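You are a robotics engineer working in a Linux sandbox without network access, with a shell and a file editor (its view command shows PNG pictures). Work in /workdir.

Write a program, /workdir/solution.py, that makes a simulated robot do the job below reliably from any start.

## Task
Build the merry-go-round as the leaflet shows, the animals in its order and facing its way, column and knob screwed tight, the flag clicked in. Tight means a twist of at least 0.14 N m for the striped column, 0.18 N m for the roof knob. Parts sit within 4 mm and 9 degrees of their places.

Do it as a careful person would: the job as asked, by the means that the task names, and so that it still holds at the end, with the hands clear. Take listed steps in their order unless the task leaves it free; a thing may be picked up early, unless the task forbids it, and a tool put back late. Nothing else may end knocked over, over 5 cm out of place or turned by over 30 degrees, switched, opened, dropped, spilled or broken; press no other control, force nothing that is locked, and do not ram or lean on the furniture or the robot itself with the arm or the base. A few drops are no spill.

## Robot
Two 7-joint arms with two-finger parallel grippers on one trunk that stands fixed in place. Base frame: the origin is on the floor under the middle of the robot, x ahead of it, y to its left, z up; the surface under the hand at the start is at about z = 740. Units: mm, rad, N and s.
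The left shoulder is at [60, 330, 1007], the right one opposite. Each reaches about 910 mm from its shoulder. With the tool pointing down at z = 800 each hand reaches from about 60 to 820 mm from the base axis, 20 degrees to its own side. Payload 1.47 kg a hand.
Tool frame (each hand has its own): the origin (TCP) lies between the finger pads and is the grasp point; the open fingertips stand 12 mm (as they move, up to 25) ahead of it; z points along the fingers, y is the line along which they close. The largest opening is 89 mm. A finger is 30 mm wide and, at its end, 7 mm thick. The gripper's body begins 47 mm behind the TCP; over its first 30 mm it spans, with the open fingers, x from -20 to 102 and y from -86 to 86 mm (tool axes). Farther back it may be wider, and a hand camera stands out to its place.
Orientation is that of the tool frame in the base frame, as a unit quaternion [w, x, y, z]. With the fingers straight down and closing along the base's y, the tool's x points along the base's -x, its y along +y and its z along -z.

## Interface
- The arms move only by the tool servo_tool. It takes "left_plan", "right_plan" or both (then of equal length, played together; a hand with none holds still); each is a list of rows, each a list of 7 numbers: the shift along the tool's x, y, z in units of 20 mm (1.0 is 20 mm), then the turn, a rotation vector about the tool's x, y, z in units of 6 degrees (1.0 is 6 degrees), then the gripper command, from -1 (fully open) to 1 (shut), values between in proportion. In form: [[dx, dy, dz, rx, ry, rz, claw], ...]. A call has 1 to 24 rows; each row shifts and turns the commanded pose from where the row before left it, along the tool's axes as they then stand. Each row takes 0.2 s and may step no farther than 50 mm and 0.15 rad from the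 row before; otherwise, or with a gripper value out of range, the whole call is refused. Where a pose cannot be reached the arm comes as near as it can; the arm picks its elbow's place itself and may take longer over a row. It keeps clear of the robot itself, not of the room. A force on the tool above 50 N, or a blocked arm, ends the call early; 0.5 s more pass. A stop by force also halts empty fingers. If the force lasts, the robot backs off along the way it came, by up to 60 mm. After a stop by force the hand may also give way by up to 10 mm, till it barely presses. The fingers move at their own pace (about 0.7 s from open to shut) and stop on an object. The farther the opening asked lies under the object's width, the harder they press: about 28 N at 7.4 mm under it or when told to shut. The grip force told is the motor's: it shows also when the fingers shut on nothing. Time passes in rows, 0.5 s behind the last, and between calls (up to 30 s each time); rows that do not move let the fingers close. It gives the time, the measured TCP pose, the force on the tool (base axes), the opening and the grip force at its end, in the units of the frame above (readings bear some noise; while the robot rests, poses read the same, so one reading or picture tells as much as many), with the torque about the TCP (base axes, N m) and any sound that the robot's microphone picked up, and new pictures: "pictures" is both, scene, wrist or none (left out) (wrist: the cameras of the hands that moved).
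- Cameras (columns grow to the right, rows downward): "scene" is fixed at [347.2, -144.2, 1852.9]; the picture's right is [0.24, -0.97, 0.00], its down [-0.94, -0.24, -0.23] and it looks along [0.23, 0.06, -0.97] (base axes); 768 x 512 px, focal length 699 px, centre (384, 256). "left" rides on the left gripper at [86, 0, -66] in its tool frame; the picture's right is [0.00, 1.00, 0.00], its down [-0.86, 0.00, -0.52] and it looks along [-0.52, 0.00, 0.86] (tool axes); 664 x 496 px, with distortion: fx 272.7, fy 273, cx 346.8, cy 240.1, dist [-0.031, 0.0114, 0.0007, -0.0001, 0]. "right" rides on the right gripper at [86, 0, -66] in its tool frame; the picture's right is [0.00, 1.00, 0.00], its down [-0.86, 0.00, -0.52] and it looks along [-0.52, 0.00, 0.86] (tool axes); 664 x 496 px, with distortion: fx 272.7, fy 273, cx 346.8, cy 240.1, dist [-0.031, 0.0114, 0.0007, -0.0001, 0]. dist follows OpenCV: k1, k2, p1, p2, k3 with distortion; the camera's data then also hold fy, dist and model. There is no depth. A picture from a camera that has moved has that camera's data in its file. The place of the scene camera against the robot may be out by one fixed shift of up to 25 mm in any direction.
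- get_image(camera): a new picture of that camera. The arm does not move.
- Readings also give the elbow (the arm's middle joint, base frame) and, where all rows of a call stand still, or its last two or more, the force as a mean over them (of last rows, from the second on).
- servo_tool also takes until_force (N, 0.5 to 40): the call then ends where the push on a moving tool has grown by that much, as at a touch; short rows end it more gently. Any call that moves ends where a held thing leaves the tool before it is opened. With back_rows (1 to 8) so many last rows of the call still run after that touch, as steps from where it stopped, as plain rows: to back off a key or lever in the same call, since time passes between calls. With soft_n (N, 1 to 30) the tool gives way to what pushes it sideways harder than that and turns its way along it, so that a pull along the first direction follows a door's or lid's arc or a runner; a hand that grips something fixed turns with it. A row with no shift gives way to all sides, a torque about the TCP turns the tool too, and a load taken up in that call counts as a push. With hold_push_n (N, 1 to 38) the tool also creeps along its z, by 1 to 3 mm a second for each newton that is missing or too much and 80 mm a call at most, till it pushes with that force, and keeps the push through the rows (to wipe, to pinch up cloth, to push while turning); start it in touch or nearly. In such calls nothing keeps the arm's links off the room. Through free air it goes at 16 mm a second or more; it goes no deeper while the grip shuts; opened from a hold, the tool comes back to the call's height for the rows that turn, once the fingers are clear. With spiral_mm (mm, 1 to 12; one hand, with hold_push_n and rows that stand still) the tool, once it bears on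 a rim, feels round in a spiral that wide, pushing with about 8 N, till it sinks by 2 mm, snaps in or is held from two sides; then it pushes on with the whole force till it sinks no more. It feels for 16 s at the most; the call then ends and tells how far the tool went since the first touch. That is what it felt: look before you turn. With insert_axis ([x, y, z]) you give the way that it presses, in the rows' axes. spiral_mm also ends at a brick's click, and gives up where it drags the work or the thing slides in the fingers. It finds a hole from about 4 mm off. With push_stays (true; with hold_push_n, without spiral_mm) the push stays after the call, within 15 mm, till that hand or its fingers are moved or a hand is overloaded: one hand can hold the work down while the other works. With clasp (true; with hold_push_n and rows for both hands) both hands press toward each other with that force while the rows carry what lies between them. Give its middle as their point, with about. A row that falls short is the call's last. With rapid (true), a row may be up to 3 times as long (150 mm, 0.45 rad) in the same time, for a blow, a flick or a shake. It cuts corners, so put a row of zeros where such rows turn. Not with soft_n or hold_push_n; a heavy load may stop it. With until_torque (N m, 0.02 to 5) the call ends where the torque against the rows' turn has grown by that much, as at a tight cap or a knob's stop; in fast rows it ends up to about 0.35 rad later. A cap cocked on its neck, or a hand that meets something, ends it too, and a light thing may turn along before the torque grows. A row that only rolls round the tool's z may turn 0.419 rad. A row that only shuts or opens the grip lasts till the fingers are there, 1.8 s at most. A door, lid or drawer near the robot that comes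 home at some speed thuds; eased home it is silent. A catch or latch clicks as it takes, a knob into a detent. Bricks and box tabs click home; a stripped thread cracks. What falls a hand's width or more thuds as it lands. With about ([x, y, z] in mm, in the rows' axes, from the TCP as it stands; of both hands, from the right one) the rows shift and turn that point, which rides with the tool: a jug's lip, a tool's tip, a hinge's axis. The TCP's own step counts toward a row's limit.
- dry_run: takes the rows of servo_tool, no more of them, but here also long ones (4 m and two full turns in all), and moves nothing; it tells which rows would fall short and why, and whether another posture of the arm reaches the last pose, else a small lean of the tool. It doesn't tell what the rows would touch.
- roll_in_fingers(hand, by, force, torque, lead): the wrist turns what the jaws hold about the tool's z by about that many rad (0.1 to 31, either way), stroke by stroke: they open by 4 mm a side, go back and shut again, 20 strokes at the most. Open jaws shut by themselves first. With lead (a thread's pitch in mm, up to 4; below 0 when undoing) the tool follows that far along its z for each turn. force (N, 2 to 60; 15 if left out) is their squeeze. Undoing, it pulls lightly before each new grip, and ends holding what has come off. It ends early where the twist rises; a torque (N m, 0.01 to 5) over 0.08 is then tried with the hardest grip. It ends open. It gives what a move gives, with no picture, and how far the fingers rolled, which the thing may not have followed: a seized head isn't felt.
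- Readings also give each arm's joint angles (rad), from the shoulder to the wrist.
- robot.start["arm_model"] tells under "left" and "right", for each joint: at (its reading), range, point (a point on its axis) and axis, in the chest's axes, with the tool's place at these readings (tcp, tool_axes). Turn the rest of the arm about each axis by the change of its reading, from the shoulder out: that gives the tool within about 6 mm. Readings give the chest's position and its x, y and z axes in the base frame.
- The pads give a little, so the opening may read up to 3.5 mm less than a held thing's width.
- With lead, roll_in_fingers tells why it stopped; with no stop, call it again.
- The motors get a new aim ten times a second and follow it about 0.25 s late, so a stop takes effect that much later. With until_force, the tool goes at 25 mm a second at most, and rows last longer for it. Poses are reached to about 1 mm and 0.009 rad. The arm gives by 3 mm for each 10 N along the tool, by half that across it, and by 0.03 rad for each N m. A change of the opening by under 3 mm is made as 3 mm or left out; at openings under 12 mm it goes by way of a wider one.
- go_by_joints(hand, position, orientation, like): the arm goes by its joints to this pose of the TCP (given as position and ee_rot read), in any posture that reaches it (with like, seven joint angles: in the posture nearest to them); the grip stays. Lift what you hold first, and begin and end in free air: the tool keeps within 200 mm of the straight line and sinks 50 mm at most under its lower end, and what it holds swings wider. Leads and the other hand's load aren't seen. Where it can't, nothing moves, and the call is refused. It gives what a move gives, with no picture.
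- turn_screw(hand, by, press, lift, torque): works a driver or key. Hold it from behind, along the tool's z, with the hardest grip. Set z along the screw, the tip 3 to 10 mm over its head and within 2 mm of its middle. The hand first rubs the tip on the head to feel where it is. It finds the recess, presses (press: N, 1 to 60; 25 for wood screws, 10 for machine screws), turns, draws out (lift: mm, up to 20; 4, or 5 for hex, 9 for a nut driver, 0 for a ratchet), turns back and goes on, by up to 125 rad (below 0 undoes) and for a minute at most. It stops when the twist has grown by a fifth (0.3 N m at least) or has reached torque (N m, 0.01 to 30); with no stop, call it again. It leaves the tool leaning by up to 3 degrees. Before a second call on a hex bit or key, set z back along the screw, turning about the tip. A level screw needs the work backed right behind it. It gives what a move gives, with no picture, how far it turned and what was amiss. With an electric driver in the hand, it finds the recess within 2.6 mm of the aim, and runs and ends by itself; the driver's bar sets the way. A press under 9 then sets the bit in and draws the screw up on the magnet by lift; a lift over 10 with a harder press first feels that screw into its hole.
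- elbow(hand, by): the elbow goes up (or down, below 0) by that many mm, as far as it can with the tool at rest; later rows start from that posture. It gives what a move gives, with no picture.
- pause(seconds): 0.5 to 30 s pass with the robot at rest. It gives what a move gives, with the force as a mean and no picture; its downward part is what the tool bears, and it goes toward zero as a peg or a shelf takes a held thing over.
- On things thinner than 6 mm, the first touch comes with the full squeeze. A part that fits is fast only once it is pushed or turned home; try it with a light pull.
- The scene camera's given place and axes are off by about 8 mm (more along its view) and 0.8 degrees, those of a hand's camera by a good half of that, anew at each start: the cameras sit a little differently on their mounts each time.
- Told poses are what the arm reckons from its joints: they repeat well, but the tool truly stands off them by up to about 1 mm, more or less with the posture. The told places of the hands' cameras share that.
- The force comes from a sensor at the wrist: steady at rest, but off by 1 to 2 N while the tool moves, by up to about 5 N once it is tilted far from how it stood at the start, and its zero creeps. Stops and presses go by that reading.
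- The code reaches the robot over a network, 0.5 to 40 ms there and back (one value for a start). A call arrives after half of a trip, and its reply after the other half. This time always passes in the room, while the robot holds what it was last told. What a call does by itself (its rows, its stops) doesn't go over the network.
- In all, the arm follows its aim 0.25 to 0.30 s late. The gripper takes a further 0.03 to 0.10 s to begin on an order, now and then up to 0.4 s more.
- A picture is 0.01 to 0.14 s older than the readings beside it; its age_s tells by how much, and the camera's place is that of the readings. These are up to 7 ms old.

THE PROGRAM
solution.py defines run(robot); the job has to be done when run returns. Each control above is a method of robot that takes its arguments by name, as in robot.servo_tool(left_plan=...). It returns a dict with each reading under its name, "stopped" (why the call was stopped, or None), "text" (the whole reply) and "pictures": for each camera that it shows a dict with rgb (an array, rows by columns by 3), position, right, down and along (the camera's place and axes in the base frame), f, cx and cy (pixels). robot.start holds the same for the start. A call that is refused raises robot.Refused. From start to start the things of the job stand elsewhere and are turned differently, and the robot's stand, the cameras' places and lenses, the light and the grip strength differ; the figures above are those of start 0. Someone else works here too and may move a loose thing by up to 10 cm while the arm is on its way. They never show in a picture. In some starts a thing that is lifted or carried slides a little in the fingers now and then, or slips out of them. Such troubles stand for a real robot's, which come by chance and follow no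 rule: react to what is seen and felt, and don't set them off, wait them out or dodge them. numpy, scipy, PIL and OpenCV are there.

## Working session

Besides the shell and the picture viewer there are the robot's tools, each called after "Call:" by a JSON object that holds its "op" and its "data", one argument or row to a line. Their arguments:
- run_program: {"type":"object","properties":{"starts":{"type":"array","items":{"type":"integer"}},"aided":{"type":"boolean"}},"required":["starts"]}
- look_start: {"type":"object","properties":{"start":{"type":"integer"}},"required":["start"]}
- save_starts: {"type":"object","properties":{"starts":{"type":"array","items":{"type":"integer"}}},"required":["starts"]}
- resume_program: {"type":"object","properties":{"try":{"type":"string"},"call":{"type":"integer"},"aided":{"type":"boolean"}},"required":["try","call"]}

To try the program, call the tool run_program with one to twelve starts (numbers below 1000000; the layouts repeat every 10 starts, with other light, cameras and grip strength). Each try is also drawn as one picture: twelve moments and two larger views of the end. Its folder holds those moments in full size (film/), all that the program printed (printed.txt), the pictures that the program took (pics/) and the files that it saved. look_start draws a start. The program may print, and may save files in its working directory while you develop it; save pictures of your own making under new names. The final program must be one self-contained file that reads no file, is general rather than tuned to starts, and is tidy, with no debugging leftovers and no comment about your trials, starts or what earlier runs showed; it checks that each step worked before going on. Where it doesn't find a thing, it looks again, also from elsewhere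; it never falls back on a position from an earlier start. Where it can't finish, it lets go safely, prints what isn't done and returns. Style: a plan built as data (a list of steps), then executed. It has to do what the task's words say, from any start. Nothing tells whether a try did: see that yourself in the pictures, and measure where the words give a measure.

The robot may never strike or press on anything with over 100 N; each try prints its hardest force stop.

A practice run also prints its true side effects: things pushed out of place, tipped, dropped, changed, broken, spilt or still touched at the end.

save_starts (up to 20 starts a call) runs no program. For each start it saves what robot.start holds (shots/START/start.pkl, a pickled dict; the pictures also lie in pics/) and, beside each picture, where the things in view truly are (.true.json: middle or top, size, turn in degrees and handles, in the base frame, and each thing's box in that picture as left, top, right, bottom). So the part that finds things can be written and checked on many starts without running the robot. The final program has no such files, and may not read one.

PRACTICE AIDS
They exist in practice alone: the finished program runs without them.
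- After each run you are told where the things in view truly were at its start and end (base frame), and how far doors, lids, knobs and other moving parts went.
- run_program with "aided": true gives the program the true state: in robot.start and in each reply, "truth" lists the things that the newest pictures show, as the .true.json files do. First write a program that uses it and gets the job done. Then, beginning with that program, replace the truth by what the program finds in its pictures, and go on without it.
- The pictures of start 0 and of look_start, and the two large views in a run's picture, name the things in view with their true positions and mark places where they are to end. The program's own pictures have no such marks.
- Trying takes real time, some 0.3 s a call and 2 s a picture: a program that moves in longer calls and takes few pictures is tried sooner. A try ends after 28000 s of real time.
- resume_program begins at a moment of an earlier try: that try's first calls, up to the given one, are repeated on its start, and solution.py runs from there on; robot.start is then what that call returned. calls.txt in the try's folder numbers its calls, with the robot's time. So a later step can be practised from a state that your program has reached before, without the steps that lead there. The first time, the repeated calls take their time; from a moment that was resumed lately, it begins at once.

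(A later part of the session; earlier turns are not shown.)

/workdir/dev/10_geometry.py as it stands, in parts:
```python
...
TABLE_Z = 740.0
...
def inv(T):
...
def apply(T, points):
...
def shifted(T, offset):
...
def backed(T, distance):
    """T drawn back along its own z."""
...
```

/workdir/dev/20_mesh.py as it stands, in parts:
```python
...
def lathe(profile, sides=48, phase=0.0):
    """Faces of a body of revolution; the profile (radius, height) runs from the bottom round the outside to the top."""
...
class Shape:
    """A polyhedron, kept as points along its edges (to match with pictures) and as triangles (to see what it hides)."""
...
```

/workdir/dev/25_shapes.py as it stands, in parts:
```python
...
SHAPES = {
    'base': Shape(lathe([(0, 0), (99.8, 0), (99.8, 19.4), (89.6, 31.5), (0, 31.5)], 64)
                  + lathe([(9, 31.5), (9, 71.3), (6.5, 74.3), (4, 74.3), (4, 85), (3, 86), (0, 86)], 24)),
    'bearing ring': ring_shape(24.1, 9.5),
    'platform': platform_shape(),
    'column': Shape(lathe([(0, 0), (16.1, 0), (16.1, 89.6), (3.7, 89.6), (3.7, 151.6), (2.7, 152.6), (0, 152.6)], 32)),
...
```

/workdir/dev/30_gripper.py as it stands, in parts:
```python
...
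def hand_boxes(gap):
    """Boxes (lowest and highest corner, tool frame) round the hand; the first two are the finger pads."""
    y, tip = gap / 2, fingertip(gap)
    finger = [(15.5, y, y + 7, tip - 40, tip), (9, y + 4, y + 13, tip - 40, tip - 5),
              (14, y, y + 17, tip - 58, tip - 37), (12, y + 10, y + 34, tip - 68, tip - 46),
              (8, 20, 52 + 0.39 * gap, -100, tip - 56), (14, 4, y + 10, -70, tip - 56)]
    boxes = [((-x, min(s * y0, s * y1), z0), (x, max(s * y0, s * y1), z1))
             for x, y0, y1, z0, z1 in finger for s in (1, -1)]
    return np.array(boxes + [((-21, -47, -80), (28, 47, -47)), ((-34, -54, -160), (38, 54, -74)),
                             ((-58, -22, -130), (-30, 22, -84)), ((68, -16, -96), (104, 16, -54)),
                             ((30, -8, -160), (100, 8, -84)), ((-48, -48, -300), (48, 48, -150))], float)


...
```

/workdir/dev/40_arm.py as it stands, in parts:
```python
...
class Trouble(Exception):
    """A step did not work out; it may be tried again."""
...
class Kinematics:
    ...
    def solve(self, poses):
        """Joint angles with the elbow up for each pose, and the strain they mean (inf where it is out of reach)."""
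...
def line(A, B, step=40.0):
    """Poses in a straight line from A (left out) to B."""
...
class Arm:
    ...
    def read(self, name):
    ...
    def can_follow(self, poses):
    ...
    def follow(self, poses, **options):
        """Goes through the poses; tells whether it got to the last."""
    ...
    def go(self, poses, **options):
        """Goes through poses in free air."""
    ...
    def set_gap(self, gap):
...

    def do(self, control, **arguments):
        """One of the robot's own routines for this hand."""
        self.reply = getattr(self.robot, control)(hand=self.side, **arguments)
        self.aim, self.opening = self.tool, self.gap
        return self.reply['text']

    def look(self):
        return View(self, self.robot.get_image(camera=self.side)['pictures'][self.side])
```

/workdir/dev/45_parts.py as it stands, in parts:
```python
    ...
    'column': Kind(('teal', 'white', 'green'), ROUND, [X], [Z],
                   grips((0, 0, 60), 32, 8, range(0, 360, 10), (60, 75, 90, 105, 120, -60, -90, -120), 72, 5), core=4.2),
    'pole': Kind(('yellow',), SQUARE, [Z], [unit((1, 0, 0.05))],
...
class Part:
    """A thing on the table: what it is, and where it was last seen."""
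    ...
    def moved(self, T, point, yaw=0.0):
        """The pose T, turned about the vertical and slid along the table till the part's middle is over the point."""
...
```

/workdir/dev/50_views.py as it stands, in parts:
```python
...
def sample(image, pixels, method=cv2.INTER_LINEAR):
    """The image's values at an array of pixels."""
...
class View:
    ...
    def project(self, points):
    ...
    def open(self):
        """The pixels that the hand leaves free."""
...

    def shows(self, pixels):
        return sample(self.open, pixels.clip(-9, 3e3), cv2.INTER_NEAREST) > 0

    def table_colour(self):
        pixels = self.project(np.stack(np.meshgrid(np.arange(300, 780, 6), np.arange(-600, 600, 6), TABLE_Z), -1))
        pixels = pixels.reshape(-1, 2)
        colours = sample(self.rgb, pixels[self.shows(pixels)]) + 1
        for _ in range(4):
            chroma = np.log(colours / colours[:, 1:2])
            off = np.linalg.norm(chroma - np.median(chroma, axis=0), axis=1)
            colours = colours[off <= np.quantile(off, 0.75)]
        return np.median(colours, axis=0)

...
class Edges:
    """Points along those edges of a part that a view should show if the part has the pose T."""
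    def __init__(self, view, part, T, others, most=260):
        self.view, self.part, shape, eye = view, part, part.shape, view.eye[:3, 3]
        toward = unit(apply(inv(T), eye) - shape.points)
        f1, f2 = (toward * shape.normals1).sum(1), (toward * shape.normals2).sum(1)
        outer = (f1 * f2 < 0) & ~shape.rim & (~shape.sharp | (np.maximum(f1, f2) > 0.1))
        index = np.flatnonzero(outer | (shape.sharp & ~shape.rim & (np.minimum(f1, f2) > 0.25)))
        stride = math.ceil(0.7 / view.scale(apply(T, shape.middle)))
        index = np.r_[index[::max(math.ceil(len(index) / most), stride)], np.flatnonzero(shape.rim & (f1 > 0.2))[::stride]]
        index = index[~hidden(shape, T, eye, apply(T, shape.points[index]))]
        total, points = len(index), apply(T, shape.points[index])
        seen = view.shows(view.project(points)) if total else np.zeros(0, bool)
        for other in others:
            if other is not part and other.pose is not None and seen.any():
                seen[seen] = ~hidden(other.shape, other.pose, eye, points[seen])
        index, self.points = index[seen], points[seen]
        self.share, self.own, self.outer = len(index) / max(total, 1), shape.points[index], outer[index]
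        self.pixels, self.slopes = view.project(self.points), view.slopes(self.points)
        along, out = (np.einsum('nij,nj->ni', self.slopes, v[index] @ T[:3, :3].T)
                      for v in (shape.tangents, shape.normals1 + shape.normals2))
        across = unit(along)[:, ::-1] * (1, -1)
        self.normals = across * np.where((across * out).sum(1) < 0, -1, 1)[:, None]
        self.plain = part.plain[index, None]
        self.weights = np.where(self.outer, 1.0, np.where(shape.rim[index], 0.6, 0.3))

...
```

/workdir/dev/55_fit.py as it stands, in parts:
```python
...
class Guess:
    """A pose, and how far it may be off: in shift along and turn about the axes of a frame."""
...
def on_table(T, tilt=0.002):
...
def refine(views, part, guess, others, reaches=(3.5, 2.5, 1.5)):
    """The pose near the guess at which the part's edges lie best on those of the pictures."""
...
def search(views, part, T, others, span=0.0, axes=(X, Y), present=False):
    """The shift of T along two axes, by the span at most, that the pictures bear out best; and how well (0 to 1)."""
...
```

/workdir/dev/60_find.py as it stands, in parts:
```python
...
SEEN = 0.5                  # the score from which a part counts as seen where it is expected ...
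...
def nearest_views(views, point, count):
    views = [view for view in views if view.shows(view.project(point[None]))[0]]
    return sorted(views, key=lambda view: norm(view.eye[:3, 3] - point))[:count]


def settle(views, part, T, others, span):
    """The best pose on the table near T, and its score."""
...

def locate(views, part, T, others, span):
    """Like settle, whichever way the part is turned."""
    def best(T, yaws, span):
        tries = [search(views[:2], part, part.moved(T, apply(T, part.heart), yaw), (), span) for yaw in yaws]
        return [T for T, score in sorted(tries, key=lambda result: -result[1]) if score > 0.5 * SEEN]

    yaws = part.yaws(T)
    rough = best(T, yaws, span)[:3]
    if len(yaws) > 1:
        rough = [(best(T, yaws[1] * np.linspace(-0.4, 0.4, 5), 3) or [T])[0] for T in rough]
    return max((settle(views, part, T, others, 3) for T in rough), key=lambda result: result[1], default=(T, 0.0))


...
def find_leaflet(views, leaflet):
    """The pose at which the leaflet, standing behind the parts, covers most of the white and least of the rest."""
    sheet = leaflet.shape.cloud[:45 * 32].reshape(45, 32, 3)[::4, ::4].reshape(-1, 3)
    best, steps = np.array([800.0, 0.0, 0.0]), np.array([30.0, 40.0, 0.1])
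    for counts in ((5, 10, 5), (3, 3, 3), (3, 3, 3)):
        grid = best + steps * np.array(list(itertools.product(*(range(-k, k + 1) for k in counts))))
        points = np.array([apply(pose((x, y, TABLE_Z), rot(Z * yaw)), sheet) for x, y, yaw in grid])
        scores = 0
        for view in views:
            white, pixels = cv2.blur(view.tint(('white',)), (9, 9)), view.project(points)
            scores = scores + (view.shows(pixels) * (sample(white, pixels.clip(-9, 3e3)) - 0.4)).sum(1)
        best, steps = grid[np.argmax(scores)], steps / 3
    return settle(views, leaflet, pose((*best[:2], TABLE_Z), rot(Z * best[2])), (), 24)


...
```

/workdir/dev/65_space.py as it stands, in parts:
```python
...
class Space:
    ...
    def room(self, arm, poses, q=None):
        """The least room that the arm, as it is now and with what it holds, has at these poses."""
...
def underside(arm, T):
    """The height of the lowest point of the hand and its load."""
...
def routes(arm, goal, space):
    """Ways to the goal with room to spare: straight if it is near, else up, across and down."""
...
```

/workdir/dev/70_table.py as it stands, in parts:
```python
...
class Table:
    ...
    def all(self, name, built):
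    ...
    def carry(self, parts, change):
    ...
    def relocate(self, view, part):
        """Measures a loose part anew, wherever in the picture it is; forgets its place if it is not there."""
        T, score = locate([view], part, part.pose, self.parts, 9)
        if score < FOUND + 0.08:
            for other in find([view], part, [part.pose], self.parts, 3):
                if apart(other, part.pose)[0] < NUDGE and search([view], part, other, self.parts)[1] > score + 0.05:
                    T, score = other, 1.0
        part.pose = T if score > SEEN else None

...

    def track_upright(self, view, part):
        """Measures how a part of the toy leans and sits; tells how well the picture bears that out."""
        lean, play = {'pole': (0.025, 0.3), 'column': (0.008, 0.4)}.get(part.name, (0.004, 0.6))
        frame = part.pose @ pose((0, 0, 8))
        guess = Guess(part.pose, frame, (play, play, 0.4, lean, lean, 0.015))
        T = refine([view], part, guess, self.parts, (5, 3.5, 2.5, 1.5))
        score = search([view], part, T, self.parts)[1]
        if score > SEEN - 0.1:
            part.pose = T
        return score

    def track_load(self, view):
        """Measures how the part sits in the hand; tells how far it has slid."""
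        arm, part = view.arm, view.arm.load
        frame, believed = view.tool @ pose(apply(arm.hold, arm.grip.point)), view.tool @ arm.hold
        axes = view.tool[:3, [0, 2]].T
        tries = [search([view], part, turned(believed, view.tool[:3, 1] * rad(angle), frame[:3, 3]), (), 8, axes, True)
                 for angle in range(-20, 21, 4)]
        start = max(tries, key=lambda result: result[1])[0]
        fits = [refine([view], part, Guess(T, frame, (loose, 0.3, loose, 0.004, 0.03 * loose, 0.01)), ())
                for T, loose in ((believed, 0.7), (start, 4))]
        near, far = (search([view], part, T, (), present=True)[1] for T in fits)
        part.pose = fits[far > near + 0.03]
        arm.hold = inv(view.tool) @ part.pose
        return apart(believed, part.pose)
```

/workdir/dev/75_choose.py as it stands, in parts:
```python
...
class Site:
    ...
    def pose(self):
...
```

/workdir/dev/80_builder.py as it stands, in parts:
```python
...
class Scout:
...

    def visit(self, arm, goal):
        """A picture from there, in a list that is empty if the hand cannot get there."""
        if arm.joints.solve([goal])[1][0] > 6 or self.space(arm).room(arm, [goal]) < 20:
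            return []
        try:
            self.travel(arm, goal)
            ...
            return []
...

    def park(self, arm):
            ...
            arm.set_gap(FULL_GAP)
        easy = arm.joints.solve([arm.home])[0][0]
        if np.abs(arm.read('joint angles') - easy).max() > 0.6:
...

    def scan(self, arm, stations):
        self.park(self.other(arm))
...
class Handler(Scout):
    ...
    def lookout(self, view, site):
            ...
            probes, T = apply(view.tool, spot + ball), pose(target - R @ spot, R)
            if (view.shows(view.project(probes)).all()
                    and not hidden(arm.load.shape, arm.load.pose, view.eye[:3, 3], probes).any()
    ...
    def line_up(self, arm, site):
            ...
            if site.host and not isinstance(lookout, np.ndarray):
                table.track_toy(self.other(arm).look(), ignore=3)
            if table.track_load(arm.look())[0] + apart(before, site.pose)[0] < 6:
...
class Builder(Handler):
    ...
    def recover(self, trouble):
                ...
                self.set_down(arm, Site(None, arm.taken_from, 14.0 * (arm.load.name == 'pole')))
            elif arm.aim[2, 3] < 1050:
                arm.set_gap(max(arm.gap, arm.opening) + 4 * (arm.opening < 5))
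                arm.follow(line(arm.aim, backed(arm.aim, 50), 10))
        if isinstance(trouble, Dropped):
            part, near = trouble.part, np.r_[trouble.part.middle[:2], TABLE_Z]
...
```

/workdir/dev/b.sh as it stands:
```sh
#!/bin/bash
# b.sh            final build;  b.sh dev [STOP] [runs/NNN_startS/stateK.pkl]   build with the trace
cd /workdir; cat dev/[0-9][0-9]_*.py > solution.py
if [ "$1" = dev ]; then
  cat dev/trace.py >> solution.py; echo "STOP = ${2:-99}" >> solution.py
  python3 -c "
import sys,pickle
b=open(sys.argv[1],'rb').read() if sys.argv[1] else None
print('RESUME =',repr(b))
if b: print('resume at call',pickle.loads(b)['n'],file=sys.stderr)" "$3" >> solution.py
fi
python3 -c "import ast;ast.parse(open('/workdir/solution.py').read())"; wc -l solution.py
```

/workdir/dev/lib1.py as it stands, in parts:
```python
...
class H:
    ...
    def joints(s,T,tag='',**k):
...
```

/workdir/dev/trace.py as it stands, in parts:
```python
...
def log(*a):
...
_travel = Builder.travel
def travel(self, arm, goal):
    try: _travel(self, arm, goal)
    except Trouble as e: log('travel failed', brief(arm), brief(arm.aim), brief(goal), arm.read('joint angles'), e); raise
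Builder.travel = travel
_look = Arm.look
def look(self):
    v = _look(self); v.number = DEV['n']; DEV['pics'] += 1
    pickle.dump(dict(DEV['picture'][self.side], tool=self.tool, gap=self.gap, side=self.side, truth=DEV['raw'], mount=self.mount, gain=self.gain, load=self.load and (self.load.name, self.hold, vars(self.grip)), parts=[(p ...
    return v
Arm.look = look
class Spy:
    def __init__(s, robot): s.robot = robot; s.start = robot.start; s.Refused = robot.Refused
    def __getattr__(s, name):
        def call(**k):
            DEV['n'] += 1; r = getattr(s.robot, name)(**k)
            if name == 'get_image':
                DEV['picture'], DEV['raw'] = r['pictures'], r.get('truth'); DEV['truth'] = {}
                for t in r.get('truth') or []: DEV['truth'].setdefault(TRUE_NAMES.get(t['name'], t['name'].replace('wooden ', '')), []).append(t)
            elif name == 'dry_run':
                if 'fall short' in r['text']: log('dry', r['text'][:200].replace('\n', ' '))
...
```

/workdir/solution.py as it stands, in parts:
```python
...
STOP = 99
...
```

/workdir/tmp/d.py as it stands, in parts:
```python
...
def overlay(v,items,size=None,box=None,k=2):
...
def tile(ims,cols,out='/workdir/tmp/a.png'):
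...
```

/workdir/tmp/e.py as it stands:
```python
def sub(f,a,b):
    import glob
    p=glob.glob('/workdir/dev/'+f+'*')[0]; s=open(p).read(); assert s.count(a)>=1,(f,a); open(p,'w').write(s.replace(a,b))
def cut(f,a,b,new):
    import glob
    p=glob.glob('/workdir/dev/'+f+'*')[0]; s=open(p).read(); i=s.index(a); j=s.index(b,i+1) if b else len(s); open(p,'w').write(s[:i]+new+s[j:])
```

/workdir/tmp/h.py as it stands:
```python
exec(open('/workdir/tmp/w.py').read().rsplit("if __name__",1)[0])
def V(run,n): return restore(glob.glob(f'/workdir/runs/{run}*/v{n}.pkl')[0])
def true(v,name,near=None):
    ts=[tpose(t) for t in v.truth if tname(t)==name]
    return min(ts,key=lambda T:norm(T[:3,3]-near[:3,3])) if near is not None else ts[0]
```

```bash
cd /workdir; for d in runs/029_*; do echo $d; grep -E '==|!!|Error|failed' $d/log.txt | cut -c1-180; done
```

```text
runs/029_start3
  73 == step 0 bearing ring t=141.5 cpu=58 pics=20
  98 == step 1 platform t=209.7 cpu=68 pics=26
 127 == step 2 column t=259.4 cpu=76 pics=33
 154  !! Trouble no hand can get over the column
 156  !! Trouble no hand can get over the column
 158  !! Trouble no hand can get over the column
 160  !! Trouble no hand can get over the column
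 165 travel failed R [ 391 -398 1073]z[ 4  6 -7]x[5 5 7] [ 380 -400 1100]z[ 4  7 -6]x[3 5 8] [ 1.8 -1.8 -0.6  2.1  2.1 -1.7 -3.1] the right hand was stopped on its way
 165 == end t=327.5 cpu=82 pics=38
runs/029_start4
  73 == step 0 bearing ring t=139.4 cpu=50 pics=20
  98 == step 1 platform t=206.3 cpu=61 pics=26
 131 == step 2 column t=259.0 cpu=66 pics=33
 163  !! Trouble no hand can get over the column
 165  !! Trouble no hand can get over the column
 167  !! Trouble no hand can get over the column
 169  !! Trouble no hand can get over the column
 176 == end t=337.0 cpu=71 pics=38
runs/029_start7
  74 == step 0 bearing ring t=138.1 cpu=53 pics=20
 100 == step 1 platform t=208.2 cpu=60 pics=26
 125 == step 2 column t=245.8 cpu=66 pics=33
 149  !! Trouble no hand can get over the column
 151  !! Trouble no hand can get over the column
 153  !! Trouble no hand can get over the column
 155  !! Trouble no hand can get over the column
 161 == end t=304.5 cpu=71 pics=38
runs/029_start9
  73 == step 0 bearing ring t=140.9 cpu=55 pics=20
  97 == step 1 platform t=205.9 cpu=60 pics=26
 126 == step 2 column t=253.1 cpu=65 pics=33
 129  !! Moved the column has been moved
 133  !! Moved the column has been moved
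 137  !! Moved the column has been moved
 141  !! Moved the column has been moved
 145  !! Moved the column has been moved
 149  !! Moved the column has been moved
 153  !! Moved the column has been moved
 157  !! Moved the column has been moved
 163  !! Moved the column has been moved
 167  !! Moved the column has been moved
 171  !! Moved the column has been moved
 175  !! Moved the column has been moved
 179  !! Moved the column has been moved
 183  !! Moved the column has been moved
 187  !! Moved the column has been moved
 191  !! Moved the column has been moved
 197  !! Moved the column has been moved
 201  !! Moved the column has been moved
 205  !! Moved the column has been moved
 209  !! Moved the column has been moved
 213  !! Moved the column has been moved
 217  !! Moved the column has been moved
 221  !! Moved the column has been moved
 225  !! Moved the column has been moved
 231  !! Moved the column has been moved
 235  !! Moved the column has been moved
 239  !! Moved the column has been moved
 243  !! Moved the column has been moved
 247  !! Moved the column has been moved
 251  !! Moved the column has been moved
 255  !! Moved the column has been moved
 259  !! Moved the column has been moved
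 265 == end t=549.6 cpu=93 pics=65
```

```bash
cd /workdir
sed -n '/step 0/,$p' runs/029_start3/log.txt | cut -c1-170 | head -70;  sed -n '/step 2/,$p' runs/029_start9/log.txt | cut -c1-170 | head -12; for s in 4 7; do sed -n '/step 2/,/screw_col/p' runs/029_start$s/log.txt | cut -c1-170; done;  python3 tmp/w.py 029_start9 129 133
```

```text
  73 == step 0 bearing ring t=141.5 cpu=58 pics=20
  73 best [72] [18] -> 1.3 R (48, 340, 0, 0, 0) site(base,None,0) 
  73 pick R bearing ring (48, 340, 0, 0, 0)
  77  relocate v77 bearing ring -> None bearing ring off [-0.8  0.8 -0.2] yaw -0 tilt 0/0.0
  79  relocate v79 bearing ring -> None bearing ring off [-0.8  0.5 -0.3] yaw 0 tilt 0/0.0
  83 line_up R site(base,None,0)
  84  track_load v84 -> (0.44,0.00) bearing ring off [-1.1  0.5 -0.2] yaw -0 tilt 0/0.3
  84  lookout v84 site(base,None,0) -> [564 -65 874]z[  0   0 -10]x[10  0  0] 
  87  track_load v87 -> (0.76,0.00) bearing ring off [-0.5  0.2  0.2] yaw 0 tilt 0/0.3
  87  track_toy v87 -> True base off [-0.5  0.3  0.4] yaw 0 tilt 0/0.1
  87  track_upright v87 base -> 0.84 base off [-0.4  0.4  0. ] yaw 0 tilt 0/0.1
  90  track_load v90 -> (0.36,0.00) bearing ring off [-0.3  0.5 -0.5] yaw -0 tilt 0/0.2
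  90 enter R site(base,None,0) bearing ring
  93 lower R site(base,None,0)
  95  servo r [586.7 -66.3 797.4] F [-0.3 -0.1  1.2] gap 47.5 stopped in row 9 (right hand): touch
  97 confirm R bearing ring
  98  track_upright v98 bearing ring -> 0.65 bearing ring off [-0.8 -0.3 -0.3] yaw -0 tilt 0/0.1
  98 == step 1 platform t=209.7 cpu=68 pics=26
  98 best [72] [18] -> 0.8 L (42, 340, 0, 0, 0) site(base,None,0) 
  98 inspect L base
 105  track_toy v105 -> True base off [-0.2  1.3  0. ] yaw 0 tilt 0/0.1
 105  track_upright v105 base -> 0.67 base off [-0.3  1.3  0. ] yaw 0 tilt 0/0.1
 105 pick L platform (42, 340, 0, 0, 0)
 108  relocate v108 platform -> None platform off [-0.2  0.6 -0. ] yaw 0 tilt 0/0.0
 108  relocate v108 pony -> None 
 110  relocate v110 platform -> None platform off [-0.1  0.5  0. ] yaw 1 tilt 0/0.1
 114 line_up L site(base,None,0)
 115  track_load v115 -> (0.32,0.01) platform off [-0.5  0.4 -0.1] yaw -0 tilt 0/0.4
 118  track_toy v118 -> True base off [-0.3  1.3  0. ] yaw 0 tilt 0/0.1
 119  track_load v119 -> (0.29,0.00) platform off [-0.2 -0.4 -0.7] yaw 0 tilt 0/0.3
 119 enter L site(base,None,0) platform
 122 lower L site(base,None,0)
 126 confirm L platform
 127  track_upright v127 platform -> 0.86 platform off [-0.6  0.2 -0. ] yaw -0 tilt 0/0.2
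 127 == step 2 column t=259.4 cpu=76 pics=33
 127 best [28] [18] -> 0.9 R (32, 180, 60, 0, 0) site(base,None,0) 
 127 pick R column (32, 180, 60, 0, 0)
 134  relocate v134 column -> None column off [0.  2.1 0.3] yaw 0 tilt 90/89.9
 136  relocate v136 column -> None column off [-0.1  2.3  0.1] yaw -0 tilt 90/89.9
 140 line_up R site(base,None,0)
 141  track_load v141 -> (1.19,0.01) column off [-0.   1.7  0.2] yaw 0 tilt 90/89.3
 141  lookout v141 site(base,None,0) -> [486 -54 883]z[ 8  3 -5]x[5 2 9] 
 145  track_load v145 -> (0.44,0.00) column off [-0.4 -0.1 -2.2] yaw 0 tilt 1/0.5
 145  track_toy v145 -> True platform off [-0.4  0.3 -0. ] yaw -1 tilt 0/0.2
 145  track_upright v145 base -> 0.70 base off [-0.4 -0.2 -0.1] yaw 0 tilt 0/0.1
 148  track_load v148 -> (0.90,0.00) column off [-0.7 -0.1 -1. ] yaw -0 tilt 1/0.2
 148 enter R site(base,None,0) column
 151 lower R site(base,None,0)
 152  servo r [574.9 -71.  884.8] F [-0.1 -0.9 -0.4] gap 32.1 stopped in row 3 (right hand): touch
 154 screw_column column
 154  best [18] [1] -> inf None None None 
 154  !! Trouble no hand can get over the column
 154 recover no hand can get over the column
 156 screw_column column
 156  best [18] [1] -> inf None None None 
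 156  !! Trouble no hand can get over the column
 156 recover no hand can get over the column
 158 screw_column column
 158  best [18] [1] -> inf None None None 
 158  !! Trouble no hand can get over the column
 158 recover no hand can get over the column
 160 screw_column column
 160  best [18] [1] -> inf None None None 
 160  !! Trouble no hand can get over the column
 160 recover no hand can get over the column
 165 servo r [ 390.8 -398.  1073.2] F [0.1 0.1 0.1] gap 40.0 right hand out of reach, approached as far as the arm can: row 3 (row 3: joint 6, 7 at its end (1 is at the s
 165 travel failed R [ 391 -398 1073]z[ 4  6 -7]x[5 5 7] [ 380 -400 1100]z[ 4  7 -6]x[3 5 8] [ 1.8 -1.8 -0.6  2.1  2.1 -1.7 -3.1] the right hand was stopped on its way
 165 Traceback (most recent call last):
  File "solution.py", line 1839, in run
    try: _run(Spy(robot))
 126 == step 2 column t=253.1 cpu=65 pics=33
 126 best [28] [18] -> 1.5 L (32, 190, 75, 0, 0) site(base,None,0) 
 126 pick L column (32, 190, 75, 0, 0)
 129  relocate v129 column -> None column off [22.6 60.6 -0.4] yaw -0 tilt 90/90.1
 129  !! Moved the column has been moved
 129 best [28] [18] -> 2.0 L (32, 170, 90, 0, 0) site(base,None,0) 
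 129 pick L column (32, 170, 90, 0, 0)
 133  relocate v133 column -> None column off [ 2.1  1.  -0.4] yaw 0 tilt 90/90.1
 133  !! Moved the column has been moved
 133 best [28] [18] -> 1.5 L (32, 190, 75, 0, 0) site(base,None,0) 
 133 pick L column (32, 190, 75, 0, 0)
 137  relocate v137 column -> None column off [22.8 60.  -0.3] yaw -0 tilt 90/90.1
 131 == step 2 column t=259.0 cpu=66 pics=33
 131 best [28] [18] -> 0.9 R (32, 180, 60, 0, 0) site(base,None,0) 
 131 pick R column (32, 180, 60, 0, 0)
 135  go_by l [ 379.8  400.4 1100.2] F [ 0.3 -0.1  0.4] gap 88.4 
 139  relocate v139 column -> None column off [0.  2.1 0.1] yaw 0 tilt 90/90.0
 141  relocate v141 column -> None column off [0.1 3.2 0.2] yaw 0 tilt 90/89.9
 145 line_up R site(base,None,0)
 146  track_load v146 -> (1.50,0.01) column off [-0.5  2.3  0.6] yaw 0 tilt 90/89.2
 146  lookout v146 site(base,None,0) -> [455 -20 884]z[ 8  3 -5]x[5 2 9] 
 150  track_load v150 -> (2.56,0.00) column off [ 0.2 -0.7 -0. ] yaw -0 tilt 1/0.2
 150  track_toy v150 -> True platform off [ 0.8 -0.1  0.5] yaw -0 tilt 0/0.2
 150  track_upright v150 base -> 0.00 base off [3.9 3.3 0.2] yaw -0 tilt 0/0.1
 153  track_load v153 -> (0.36,0.00) column off [-0.1 -0.7  0.7] yaw 0 tilt 1/0.3
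 153 enter R site(base,None,0) column
 156  servo r [543.5 -34.1 892.6] F [-0.5  0.3  0.8] gap 32.0 stopped in row 7 (right hand): touch
 160  servo r [541.6 -37.2 886.2] F [-3.4 -1.6 -1.4] gap 32.0 stopped in row 11 (right hand): touch
 160 lower R site(base,None,0)
 161  servo r [541.4 -37.5 886. ] F [-3.5 -1.1  0.6] gap 32.0 stopped in row 2 (right hand): touch
 163 screw_column column
 125 == step 2 column t=245.8 cpu=66 pics=33
 125 best [28] [18] -> 0.8 R (32, 180, 75, 0, 0) site(base,None,0) 
 125 pick R column (32, 180, 75, 0, 0)
 129  relocate v129 column -> None column off [-0.   0.9 -0.4] yaw -0 tilt 90/90.0
 131  relocate v131 column -> None column off [ 0.1  1.2 -0.3] yaw -0 tilt 90/90.0
 135 line_up R site(base,None,0)
 136  track_load v136 -> (1.12,0.01) column off [ 0.3 -1.5  1. ] yaw 0 tilt 90/89.6
 136  lookout v136 site(base,None,0) -> [ 492 -204  876]z[ 8  6 -3]x[ 2  2 10] 
 140  track_load v140 -> (0.94,0.00) column off [ 0.1 -1.3  0.7] yaw 0 tilt 0/0.2
 140  track_toy v140 -> True platform off [-0.2 -0.4  0.5] yaw 0 tilt 0/0.1
 140  track_upright v140 base -> 0.80 base off [ 0.7 -0.5  0.6] yaw 0 tilt 0/0.1
 143  track_load v143 -> (0.76,0.01) column off [-0.1 -0.3  0.2] yaw -0 tilt 0/0.5
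 143 enter R site(base,None,0) column
 146 lower R site(base,None,0)
 147  servo r [ 611.  -175.7  884.3] F [-0.8 -0.6  2.9] gap 31.6 stopped in row 2 (right hand): touch
 149 screw_column column
```

View /workdir/tmp/a.png

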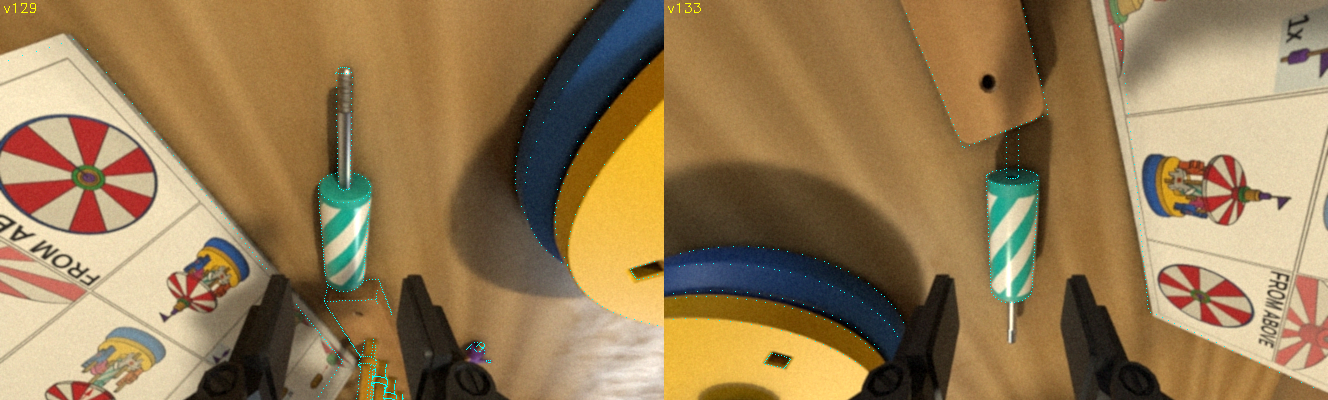

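```bash
cd /workdir; export OMP_NUM_THREADS=1; sed -n '/step 0/,/step 2/p' runs/029_start4/log.txt | cut -c1-150 | grep -v load; cat > tmp/q.py <<'E'
exec(open('/workdir/tmp/h.py').read())
ims=[]
for r,n in (('029_start4',141),('029_start4',150),('029_start3',145),('029_start7',131)):
    v,tab=V(r,n); p=tab['column']; Tt=true(v,'column') if n in(141,131) else None
    if Tt is None: tab.track_load(v); Tt=p.pose
    ims.append(overlay(v,[(p,Tt)],size=500))
tile(ims,4)
E
python3 tmp/q.py
```

```text
  73 == step 0 bearing ring t=139.4 cpu=50 pics=20
  73 best [72] [18] -> 1.3 R (48, 340, 0, 0, 0) site(base,None,0) 
  73 pick R bearing ring (48, 340, 0, 0, 0)
  77  relocate v77 bearing ring -> None bearing ring off [-0.3 -0.1 -0.2] yaw 0 tilt 0/0.0
  79  relocate v79 bearing ring -> None bearing ring off [-0.8 -0.2 -0.4] yaw 0 tilt 0/0.0
  83 line_up R site(base,None,0)
  84  lookout v84 site(base,None,0) -> [532 -32 875]z[  0   0 -10]x[10  0  0] 
  87  track_toy v87 -> True base off [-0.3  0.1  0.3] yaw -0 tilt 0/0.2
  87  track_upright v87 base -> 0.88 base off [-0.2  0.2 -0.7] yaw -0 tilt 0/0.1
  90 enter R site(base,None,0) bearing ring
  93 lower R site(base,None,0)
  95  servo r [554.  -32.4 796.3] F [-0.1 -0.1  0.5] gap 48.0 stopped in row 8 (right hand): touch
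  97 confirm R bearing ring
  98  track_upright v98 bearing ring -> 0.69 bearing ring off [-0.2 -0.1 -0.9] yaw -0 tilt 0/0.1
  98 == step 1 platform t=206.3 cpu=61 pics=26
  98 best [72] [18] -> 0.8 L (42, 340, 0, 0, 0) site(base,None,0) 
  98 inspect L base
 105  track_toy v105 -> True base off [ 0.9 -0.4 -0.7] yaw -0 tilt 0/0.1
 105  track_upright v105 base -> 0.79 base off [ 0.7 -0.4  0.2] yaw -0 tilt 0/0.1
 105 pick L platform (42, 340, 0, 0, 0)
 108  relocate v108 platform -> None platform off [ 0.1 -0.7  0.3] yaw 0 tilt 0/0.0
 110  relocate v110 platform -> None platform off [ 0.  -0.5  0.6] yaw 0 tilt 0/0.1
 114 line_up L site(base,None,0)
 118  track_toy v118 -> True base off [2.9 3.1 0.2] yaw -0 tilt 0/0.1
 119 enter L site(base,None,0) platform
 122  servo l [556.9 -30.4 857.3] F [ 0.6 -0.3 -1.8] gap 42.0 stopped in row 8 (left hand): touch
 126 lower L site(base,None,0)
 128  servo l [555.2 -33.2 823. ] F [-0.1 -0.1 -2.6] gap 42.0 stopped in row 8 (left hand): touch
 130 confirm L platform
 131  track_upright v131 platform -> 0.77 platform off [-0.2 -0.3  0.5] yaw 0 tilt 0/0.2
 131 == step 2 column t=259.0 cpu=66 pics=33
```

View /workdir/tmp/a.png

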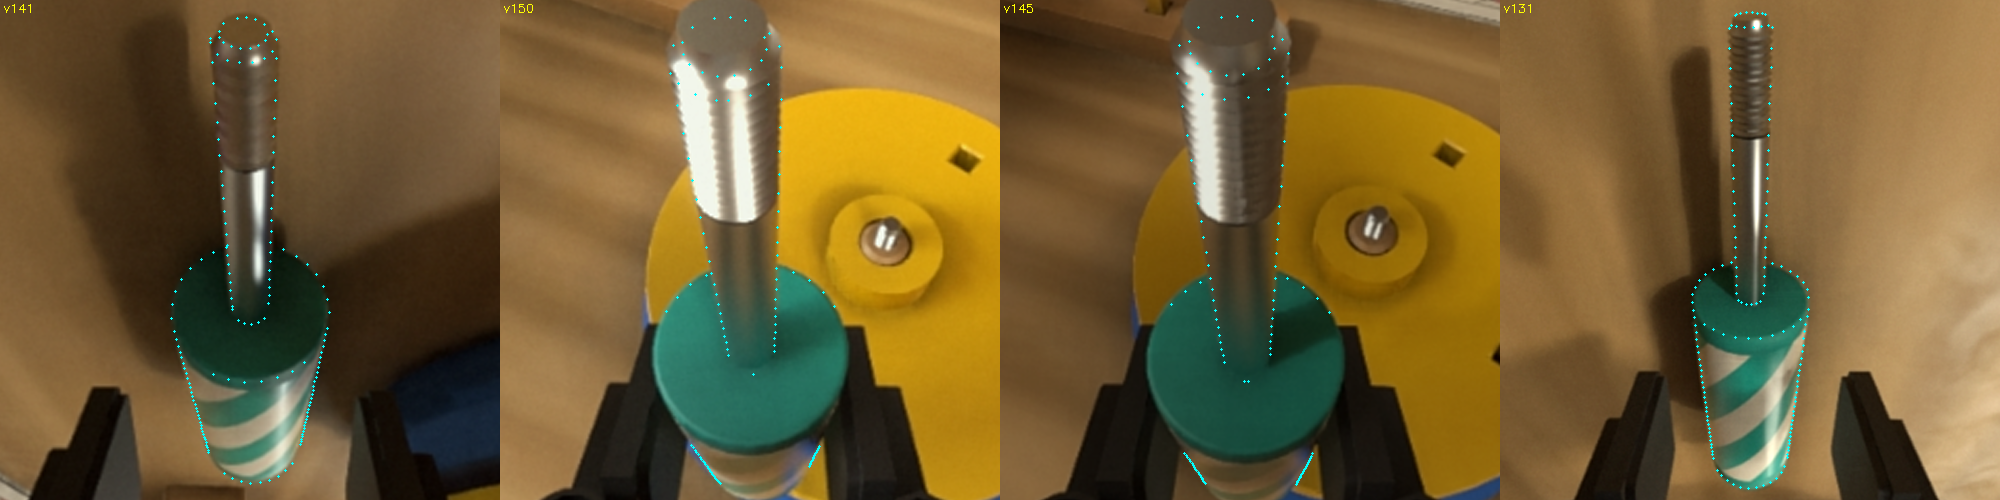

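```bash
cd /workdir; export OMP_NUM_THREADS=1; python3 - <<'E'
exec(open('/workdir/tmp/e.py').read())
sub('30',"(14, 4, y + 10, -70, tip - 56)]","(14, min(y + 3, 14), y + 10, -70, tip - 56)]")
sub('45',"-60, -90, -120), 72, 5)","-60, -90, -120), 84, 5)")
sub('50','''    def shows(self, pixels):
        return sample(self.open, pixels.clip(-9, 3e3), cv2.INTER_NEAREST) > 0
''','''    def shows(self, points):
        """Which of the points lie in the picture and are not behind the hand."""
        pixels, local = self.project(points), apply(inv(self.tool), points)
        inside = ((pixels > 6) & (pixels < np.array(self.rgb.shape[1::-1]) - 7)).all(-1)
        return inside & ((sample(self.open, pixels.clip(-9, 3e3), cv2.INTER_NEAREST) > 0) | (local[..., 0] > 16))
''')
sub('50','''        pixels = self.project(np.stack(np.meshgrid(np.arange(300, 780, 6), np.arange(-600, 600, 6), TABLE_Z), -1))
        pixels = pixels.reshape(-1, 2)
        colours = sample(self.rgb, pixels[self.shows(pixels)]) + 1
''','''        points = np.stack(np.meshgrid(np.arange(300, 780, 6), np.arange(-600, 600, 6), TABLE_Z), -1).reshape(-1, 3)
        colours = sample(self.rgb, self.project(points[self.shows(points)])) + 1
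''')
sub('50',"view.shows(view.project(points)) if total","view.shows(points) if total")
sub('60',"view.shows(view.project(point[None]))[0]","view.shows(point[None])[0]")
sub('60',"(view.shows(pixels) * (sample","(view.shows(points) * (sample")
sub('80',"view.shows(view.project(probes)).all()","view.shows(probes).all()")
sub('50','''        index = np.r_[index[::max(math.ceil(len(index) / most), stride)], np.flatnonzero(shape.rim & (f1 > 0.2))[::stride]]
''','''        self.stride = max(math.ceil(len(index) / most), stride)
        index = np.r_[index[::self.stride], np.flatnonzero(shape.rim & (f1 > 0.2))[::stride]]
''')
sub('60','''def locate(views''','''def evidence(views, part, T, others, score):
    """The score as weighed by the length of the edges in sight, so that no pose wins by hiding its misfits."""
    sets = [Edges(view, part, T, others, 140) for view in views]
    return (score - 0.25) * sum(edges.stride * edges.weights.sum() for edges in sets) ** 0.7


def locate(views''')
sub('60','''    return max((settle(views, part, T, others, 3) for T in rough), key=lambda result: result[1], default=(T, 0.0))
''','''    return max((settle(views, part, T, others, 3) for T in rough), default=(T, 0.0),
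               key=lambda result: evidence(views, part, result[0], others, result[1]))
''')
sub('70','''        T, score = locate([view], part, part.pose, self.parts, 9)
''','''        T, score = locate([view], part, part.pose, self.parts, 9)
''')
cut('70',"    def track_upright(","    def track_load(",'''    def track_upright(self, view, part):
        """Measures how a pole leans, or else the toy's place by this part; tells how well the picture bears that out."""
        lean, play = (0.025, 0.3) if part.name == 'pole' else (0.002, 1.5)
        guess = Guess(part.pose, part.pose @ pose(Z * 8), (play, play, 0.4, lean, lean, 0.015))
        T = refine([view], part, guess, self.parts, (5, 3.5, 2.5, 1.5))
        score = search([view], part, T, self.parts, present=True)[1]
        if score > SEEN and part.name == 'pole':
            part.pose = T
        elif score > SEEN and part.slot is None and Edges(view, part, T, self.parts).share > 0.6:
            self.carry(self.toy, pose(np.r_[(apply(T, part.heart) - part.middle)[:2], 0]))
        return score

''')
sub('80',"look(), ignore=3)","look(), ignore=7)")
cut('80',"    def travel(self","    def visit(",'''    def travel(self, arm, goal):
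        """Takes the hand to the goal; by its joints, high over everything, if it finds no other way."""
        space = self.space(arm)
        route = next((route for route in routes(arm, goal, space) if arm.can_follow(route)), None)
        if route and arm.follow(route + [goal]):
            return
        if route and 'force' in arm.reply['text'].partition('stopped')[2]:
            raise Trouble(f'the {arm.side} hand met something on its way')
        floor = max([TABLE_Z + 130] + [apply(part.pose, part.shape.corners)[:, 2].max() for part in self.table.toy]) + 70
        start, via = (shifted(T, Z * max(0, floor - underside(arm, T))) for T in (arm.aim, goal))
        if any(space.room(arm, line(A, B, 15)) < min(space.room(arm, [A]), 15) - 1.5 for A, B in ((arm.aim, start), (goal, via))):
            raise Trouble(f'the {arm.side} hand has no free way')
        arm.follow([start])
        if underside(arm, arm.tool) < floor - 30:
            raise Trouble(f'the {arm.side} hand cannot get clear')
        arm.swing(via)
        arm.go([goal])

''')
cut('80',"        easy = arm.joints.solve","    def scan(",'''        if np.abs(arm.read('joint angles') - arm.joints.solve([arm.home])[0][0]).max() > 0.6:
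            arm.swing(arm.home)

''')
cut('40',"    def do(self","    def look(",'''    def do(self, control, **arguments):
        """One of the robot's own routines for this hand."""
        try:
            self.reply = getattr(self.robot, control)(hand=self.side, **arguments)
        except self.robot.Refused as refusal:
            raise Trouble(f'the {self.side} arm cannot do that: {refusal}') from None
        self.aim, self.opening = self.tool, self.opening if self.load else self.gap
        return self.reply['text']

    def swing(self, goal):
        """Goes by the joints, into the easiest posture for the goal."""
        self.do('go_by_joints', position=goal[:3, 3].tolist(), like=self.joints.solve([goal])[0][0].tolist(),
                orientation=np.roll(Rotation.from_matrix(goal[:3, :3]).as_quat(), 1).tolist())

''')
sub('80',"""            elif arm.aim[2, 3] < 1050:
                arm.set_gap(max(arm.gap, arm.opening) + 4 * (arm.opening < 5))
                arm.follow(line(arm.aim, backed(arm.aim, 50), 10))
""","""            elif self.space(arm).room(arm, [arm.aim]) < 15:
                arm.set_gap(max(arm.gap, arm.opening) + 4 * (arm.opening < 5))
                arm.follow(line(arm.aim, backed(arm.aim, 50), 10))
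""")
sub('trace.py',"""    except Trouble as e: log('travel""","""    except Trouble as e: log('travel""")
E
cat > tmp/q.py <<'E'
exec(open('/workdir/tmp/h.py').read())
for r,n in (('029_start9',129),('029_start9',133),('029_start4',139),('029_start4',141),('029_start3',134),('029_start3',136),('029_start7',129),('029_start7',131)):
    v,tab=V(r,n); p=tab['column']; Tt=true(v,'column'); t0=time.time(); tab.relocate(v,p); print(r,n,apply(inv(Tt),p.pose[:3,3]).round(1),round(search([v],p,p.pose,tab.parts)[1],2),round(time.time()-t0,1))
    Tr=p.moved(p.pose,p.middle,math.pi); Tr,s=settle([v],p,Tr,tab.parts,9); print('     ',round(evidence([v],p,p.pose,tab.parts,search([v],p,p.pose,tab.parts)[1]),1),round(evidence([v],p,Tr,tab.parts,s),1))
E
python3 tmp/q.py
```

```text
029_start9 129 [ 0.2  0.5 -1.3] 0.83 0.3
      30.5 23.2
029_start9 133 [ 0.3  1.3 -1.7] 0.78 0.3
      26.1 21.1
029_start4 139 [-0.1  0.4 -2.1] 0.77 0.3
      27.5 16.3
029_start4 141 [-0.1  0.6 -3.2] 0.68 0.8
      22.7 14.3
029_start3 134 [-0.2  0.7 -2.1] 0.69 0.7
      23.3 17.2
029_start3 136 [ 0.1  0.8 -2.3] 0.54 0.8
      14.8 10.7
029_start7 129 [ 0.3 -0.2 -0.9] 0.69 0.7
      23.6 14.0
029_start7 131 [ 0.2 -0.  -1.2] 0.66 0.8
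      21.5 15.8
```

```bash
cd /workdir; export OMP_NUM_THREADS=1; cat > tmp/q.py <<'E'
exec(open('/workdir/tmp/h.py').read())
VV=[V(r,n) for r,n in (('029_start9',129),('029_start9',133),('029_start4',139),('029_start4',141),('029_start3',134),('029_start3',136),('029_start7',129),('029_start7',131))]
for c,L,r1,r2,z2,top in ((0.01,89.6,3.7,3.7,128,152.6),(1,90,3.3,4,128,153),(1.5,90,3.3,4,128,153),(1,89,3.3,4,128,153),(1,88,3.3,4,128,153),(1,88,3.3,4,128,152)):
    SHAPES['column']=Shape(lathe([(0,0),(16.1-c,0),(16.1,c),(16.1,L-c),(16.1-c,L),(r1,L),(r1,z2),(r2,z2+.7),(r2,top-1),(r2-1,top),(0,top)],32)); o=[]
    for v,tab in VV:
        p=Part('column'); Tt=true(v,'column'); T=refine([v],p,on_table(Tt),()); o.append((round(apply(inv(Tt),T[:3,3])[2],1),round(search([v],p,T,())[1],2)))
    print(c,L,top,*np.array(o).T)
ims=[overlay(v,[(p,true(v,'column'))],size=600) for v,_ in (VV[0],VV[1],VV[7])]; tile(ims,3)
E
python3 tmp/q.py
```

```text
0.01 89.6 152.6 [-1.1 -1.8  0.5  0.2  0.1 -0.4 -0.2 -0.1] [0.83 0.77 0.75 0.67 0.7  0.55 0.68 0.65]
1 90 153 [-0.8 -1.9  0.3  0.3  0.1 -0.1 -0.4 -0.3] [0.8  0.78 0.77 0.67 0.72 0.55 0.68 0.64]
1.5 90 153 [-0.6 -1.6  0.1  0.4  0.1  0.  -0.4 -0.3] [0.79 0.8  0.77 0.68 0.72 0.55 0.68 0.64]
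1 89 153 [ 0.3 -1.9  0.2  0.3  0.  -0.  -0.4 -0.4] [0.79 0.78 0.77 0.68 0.72 0.55 0.68 0.63]
1 88 153 [ 1.1 -1.8  0.1  0.1 -0.  -0.3  0.1 -0.4] [0.79 0.77 0.78 0.67 0.71 0.55 0.66 0.61]
1 88 152 [ 0.7 -2.2  0.7  0.8  0.6  0.4  0.1  0.2] [0.78 0.78 0.78 0.68 0.72 0.56 0.66 0.63]
```

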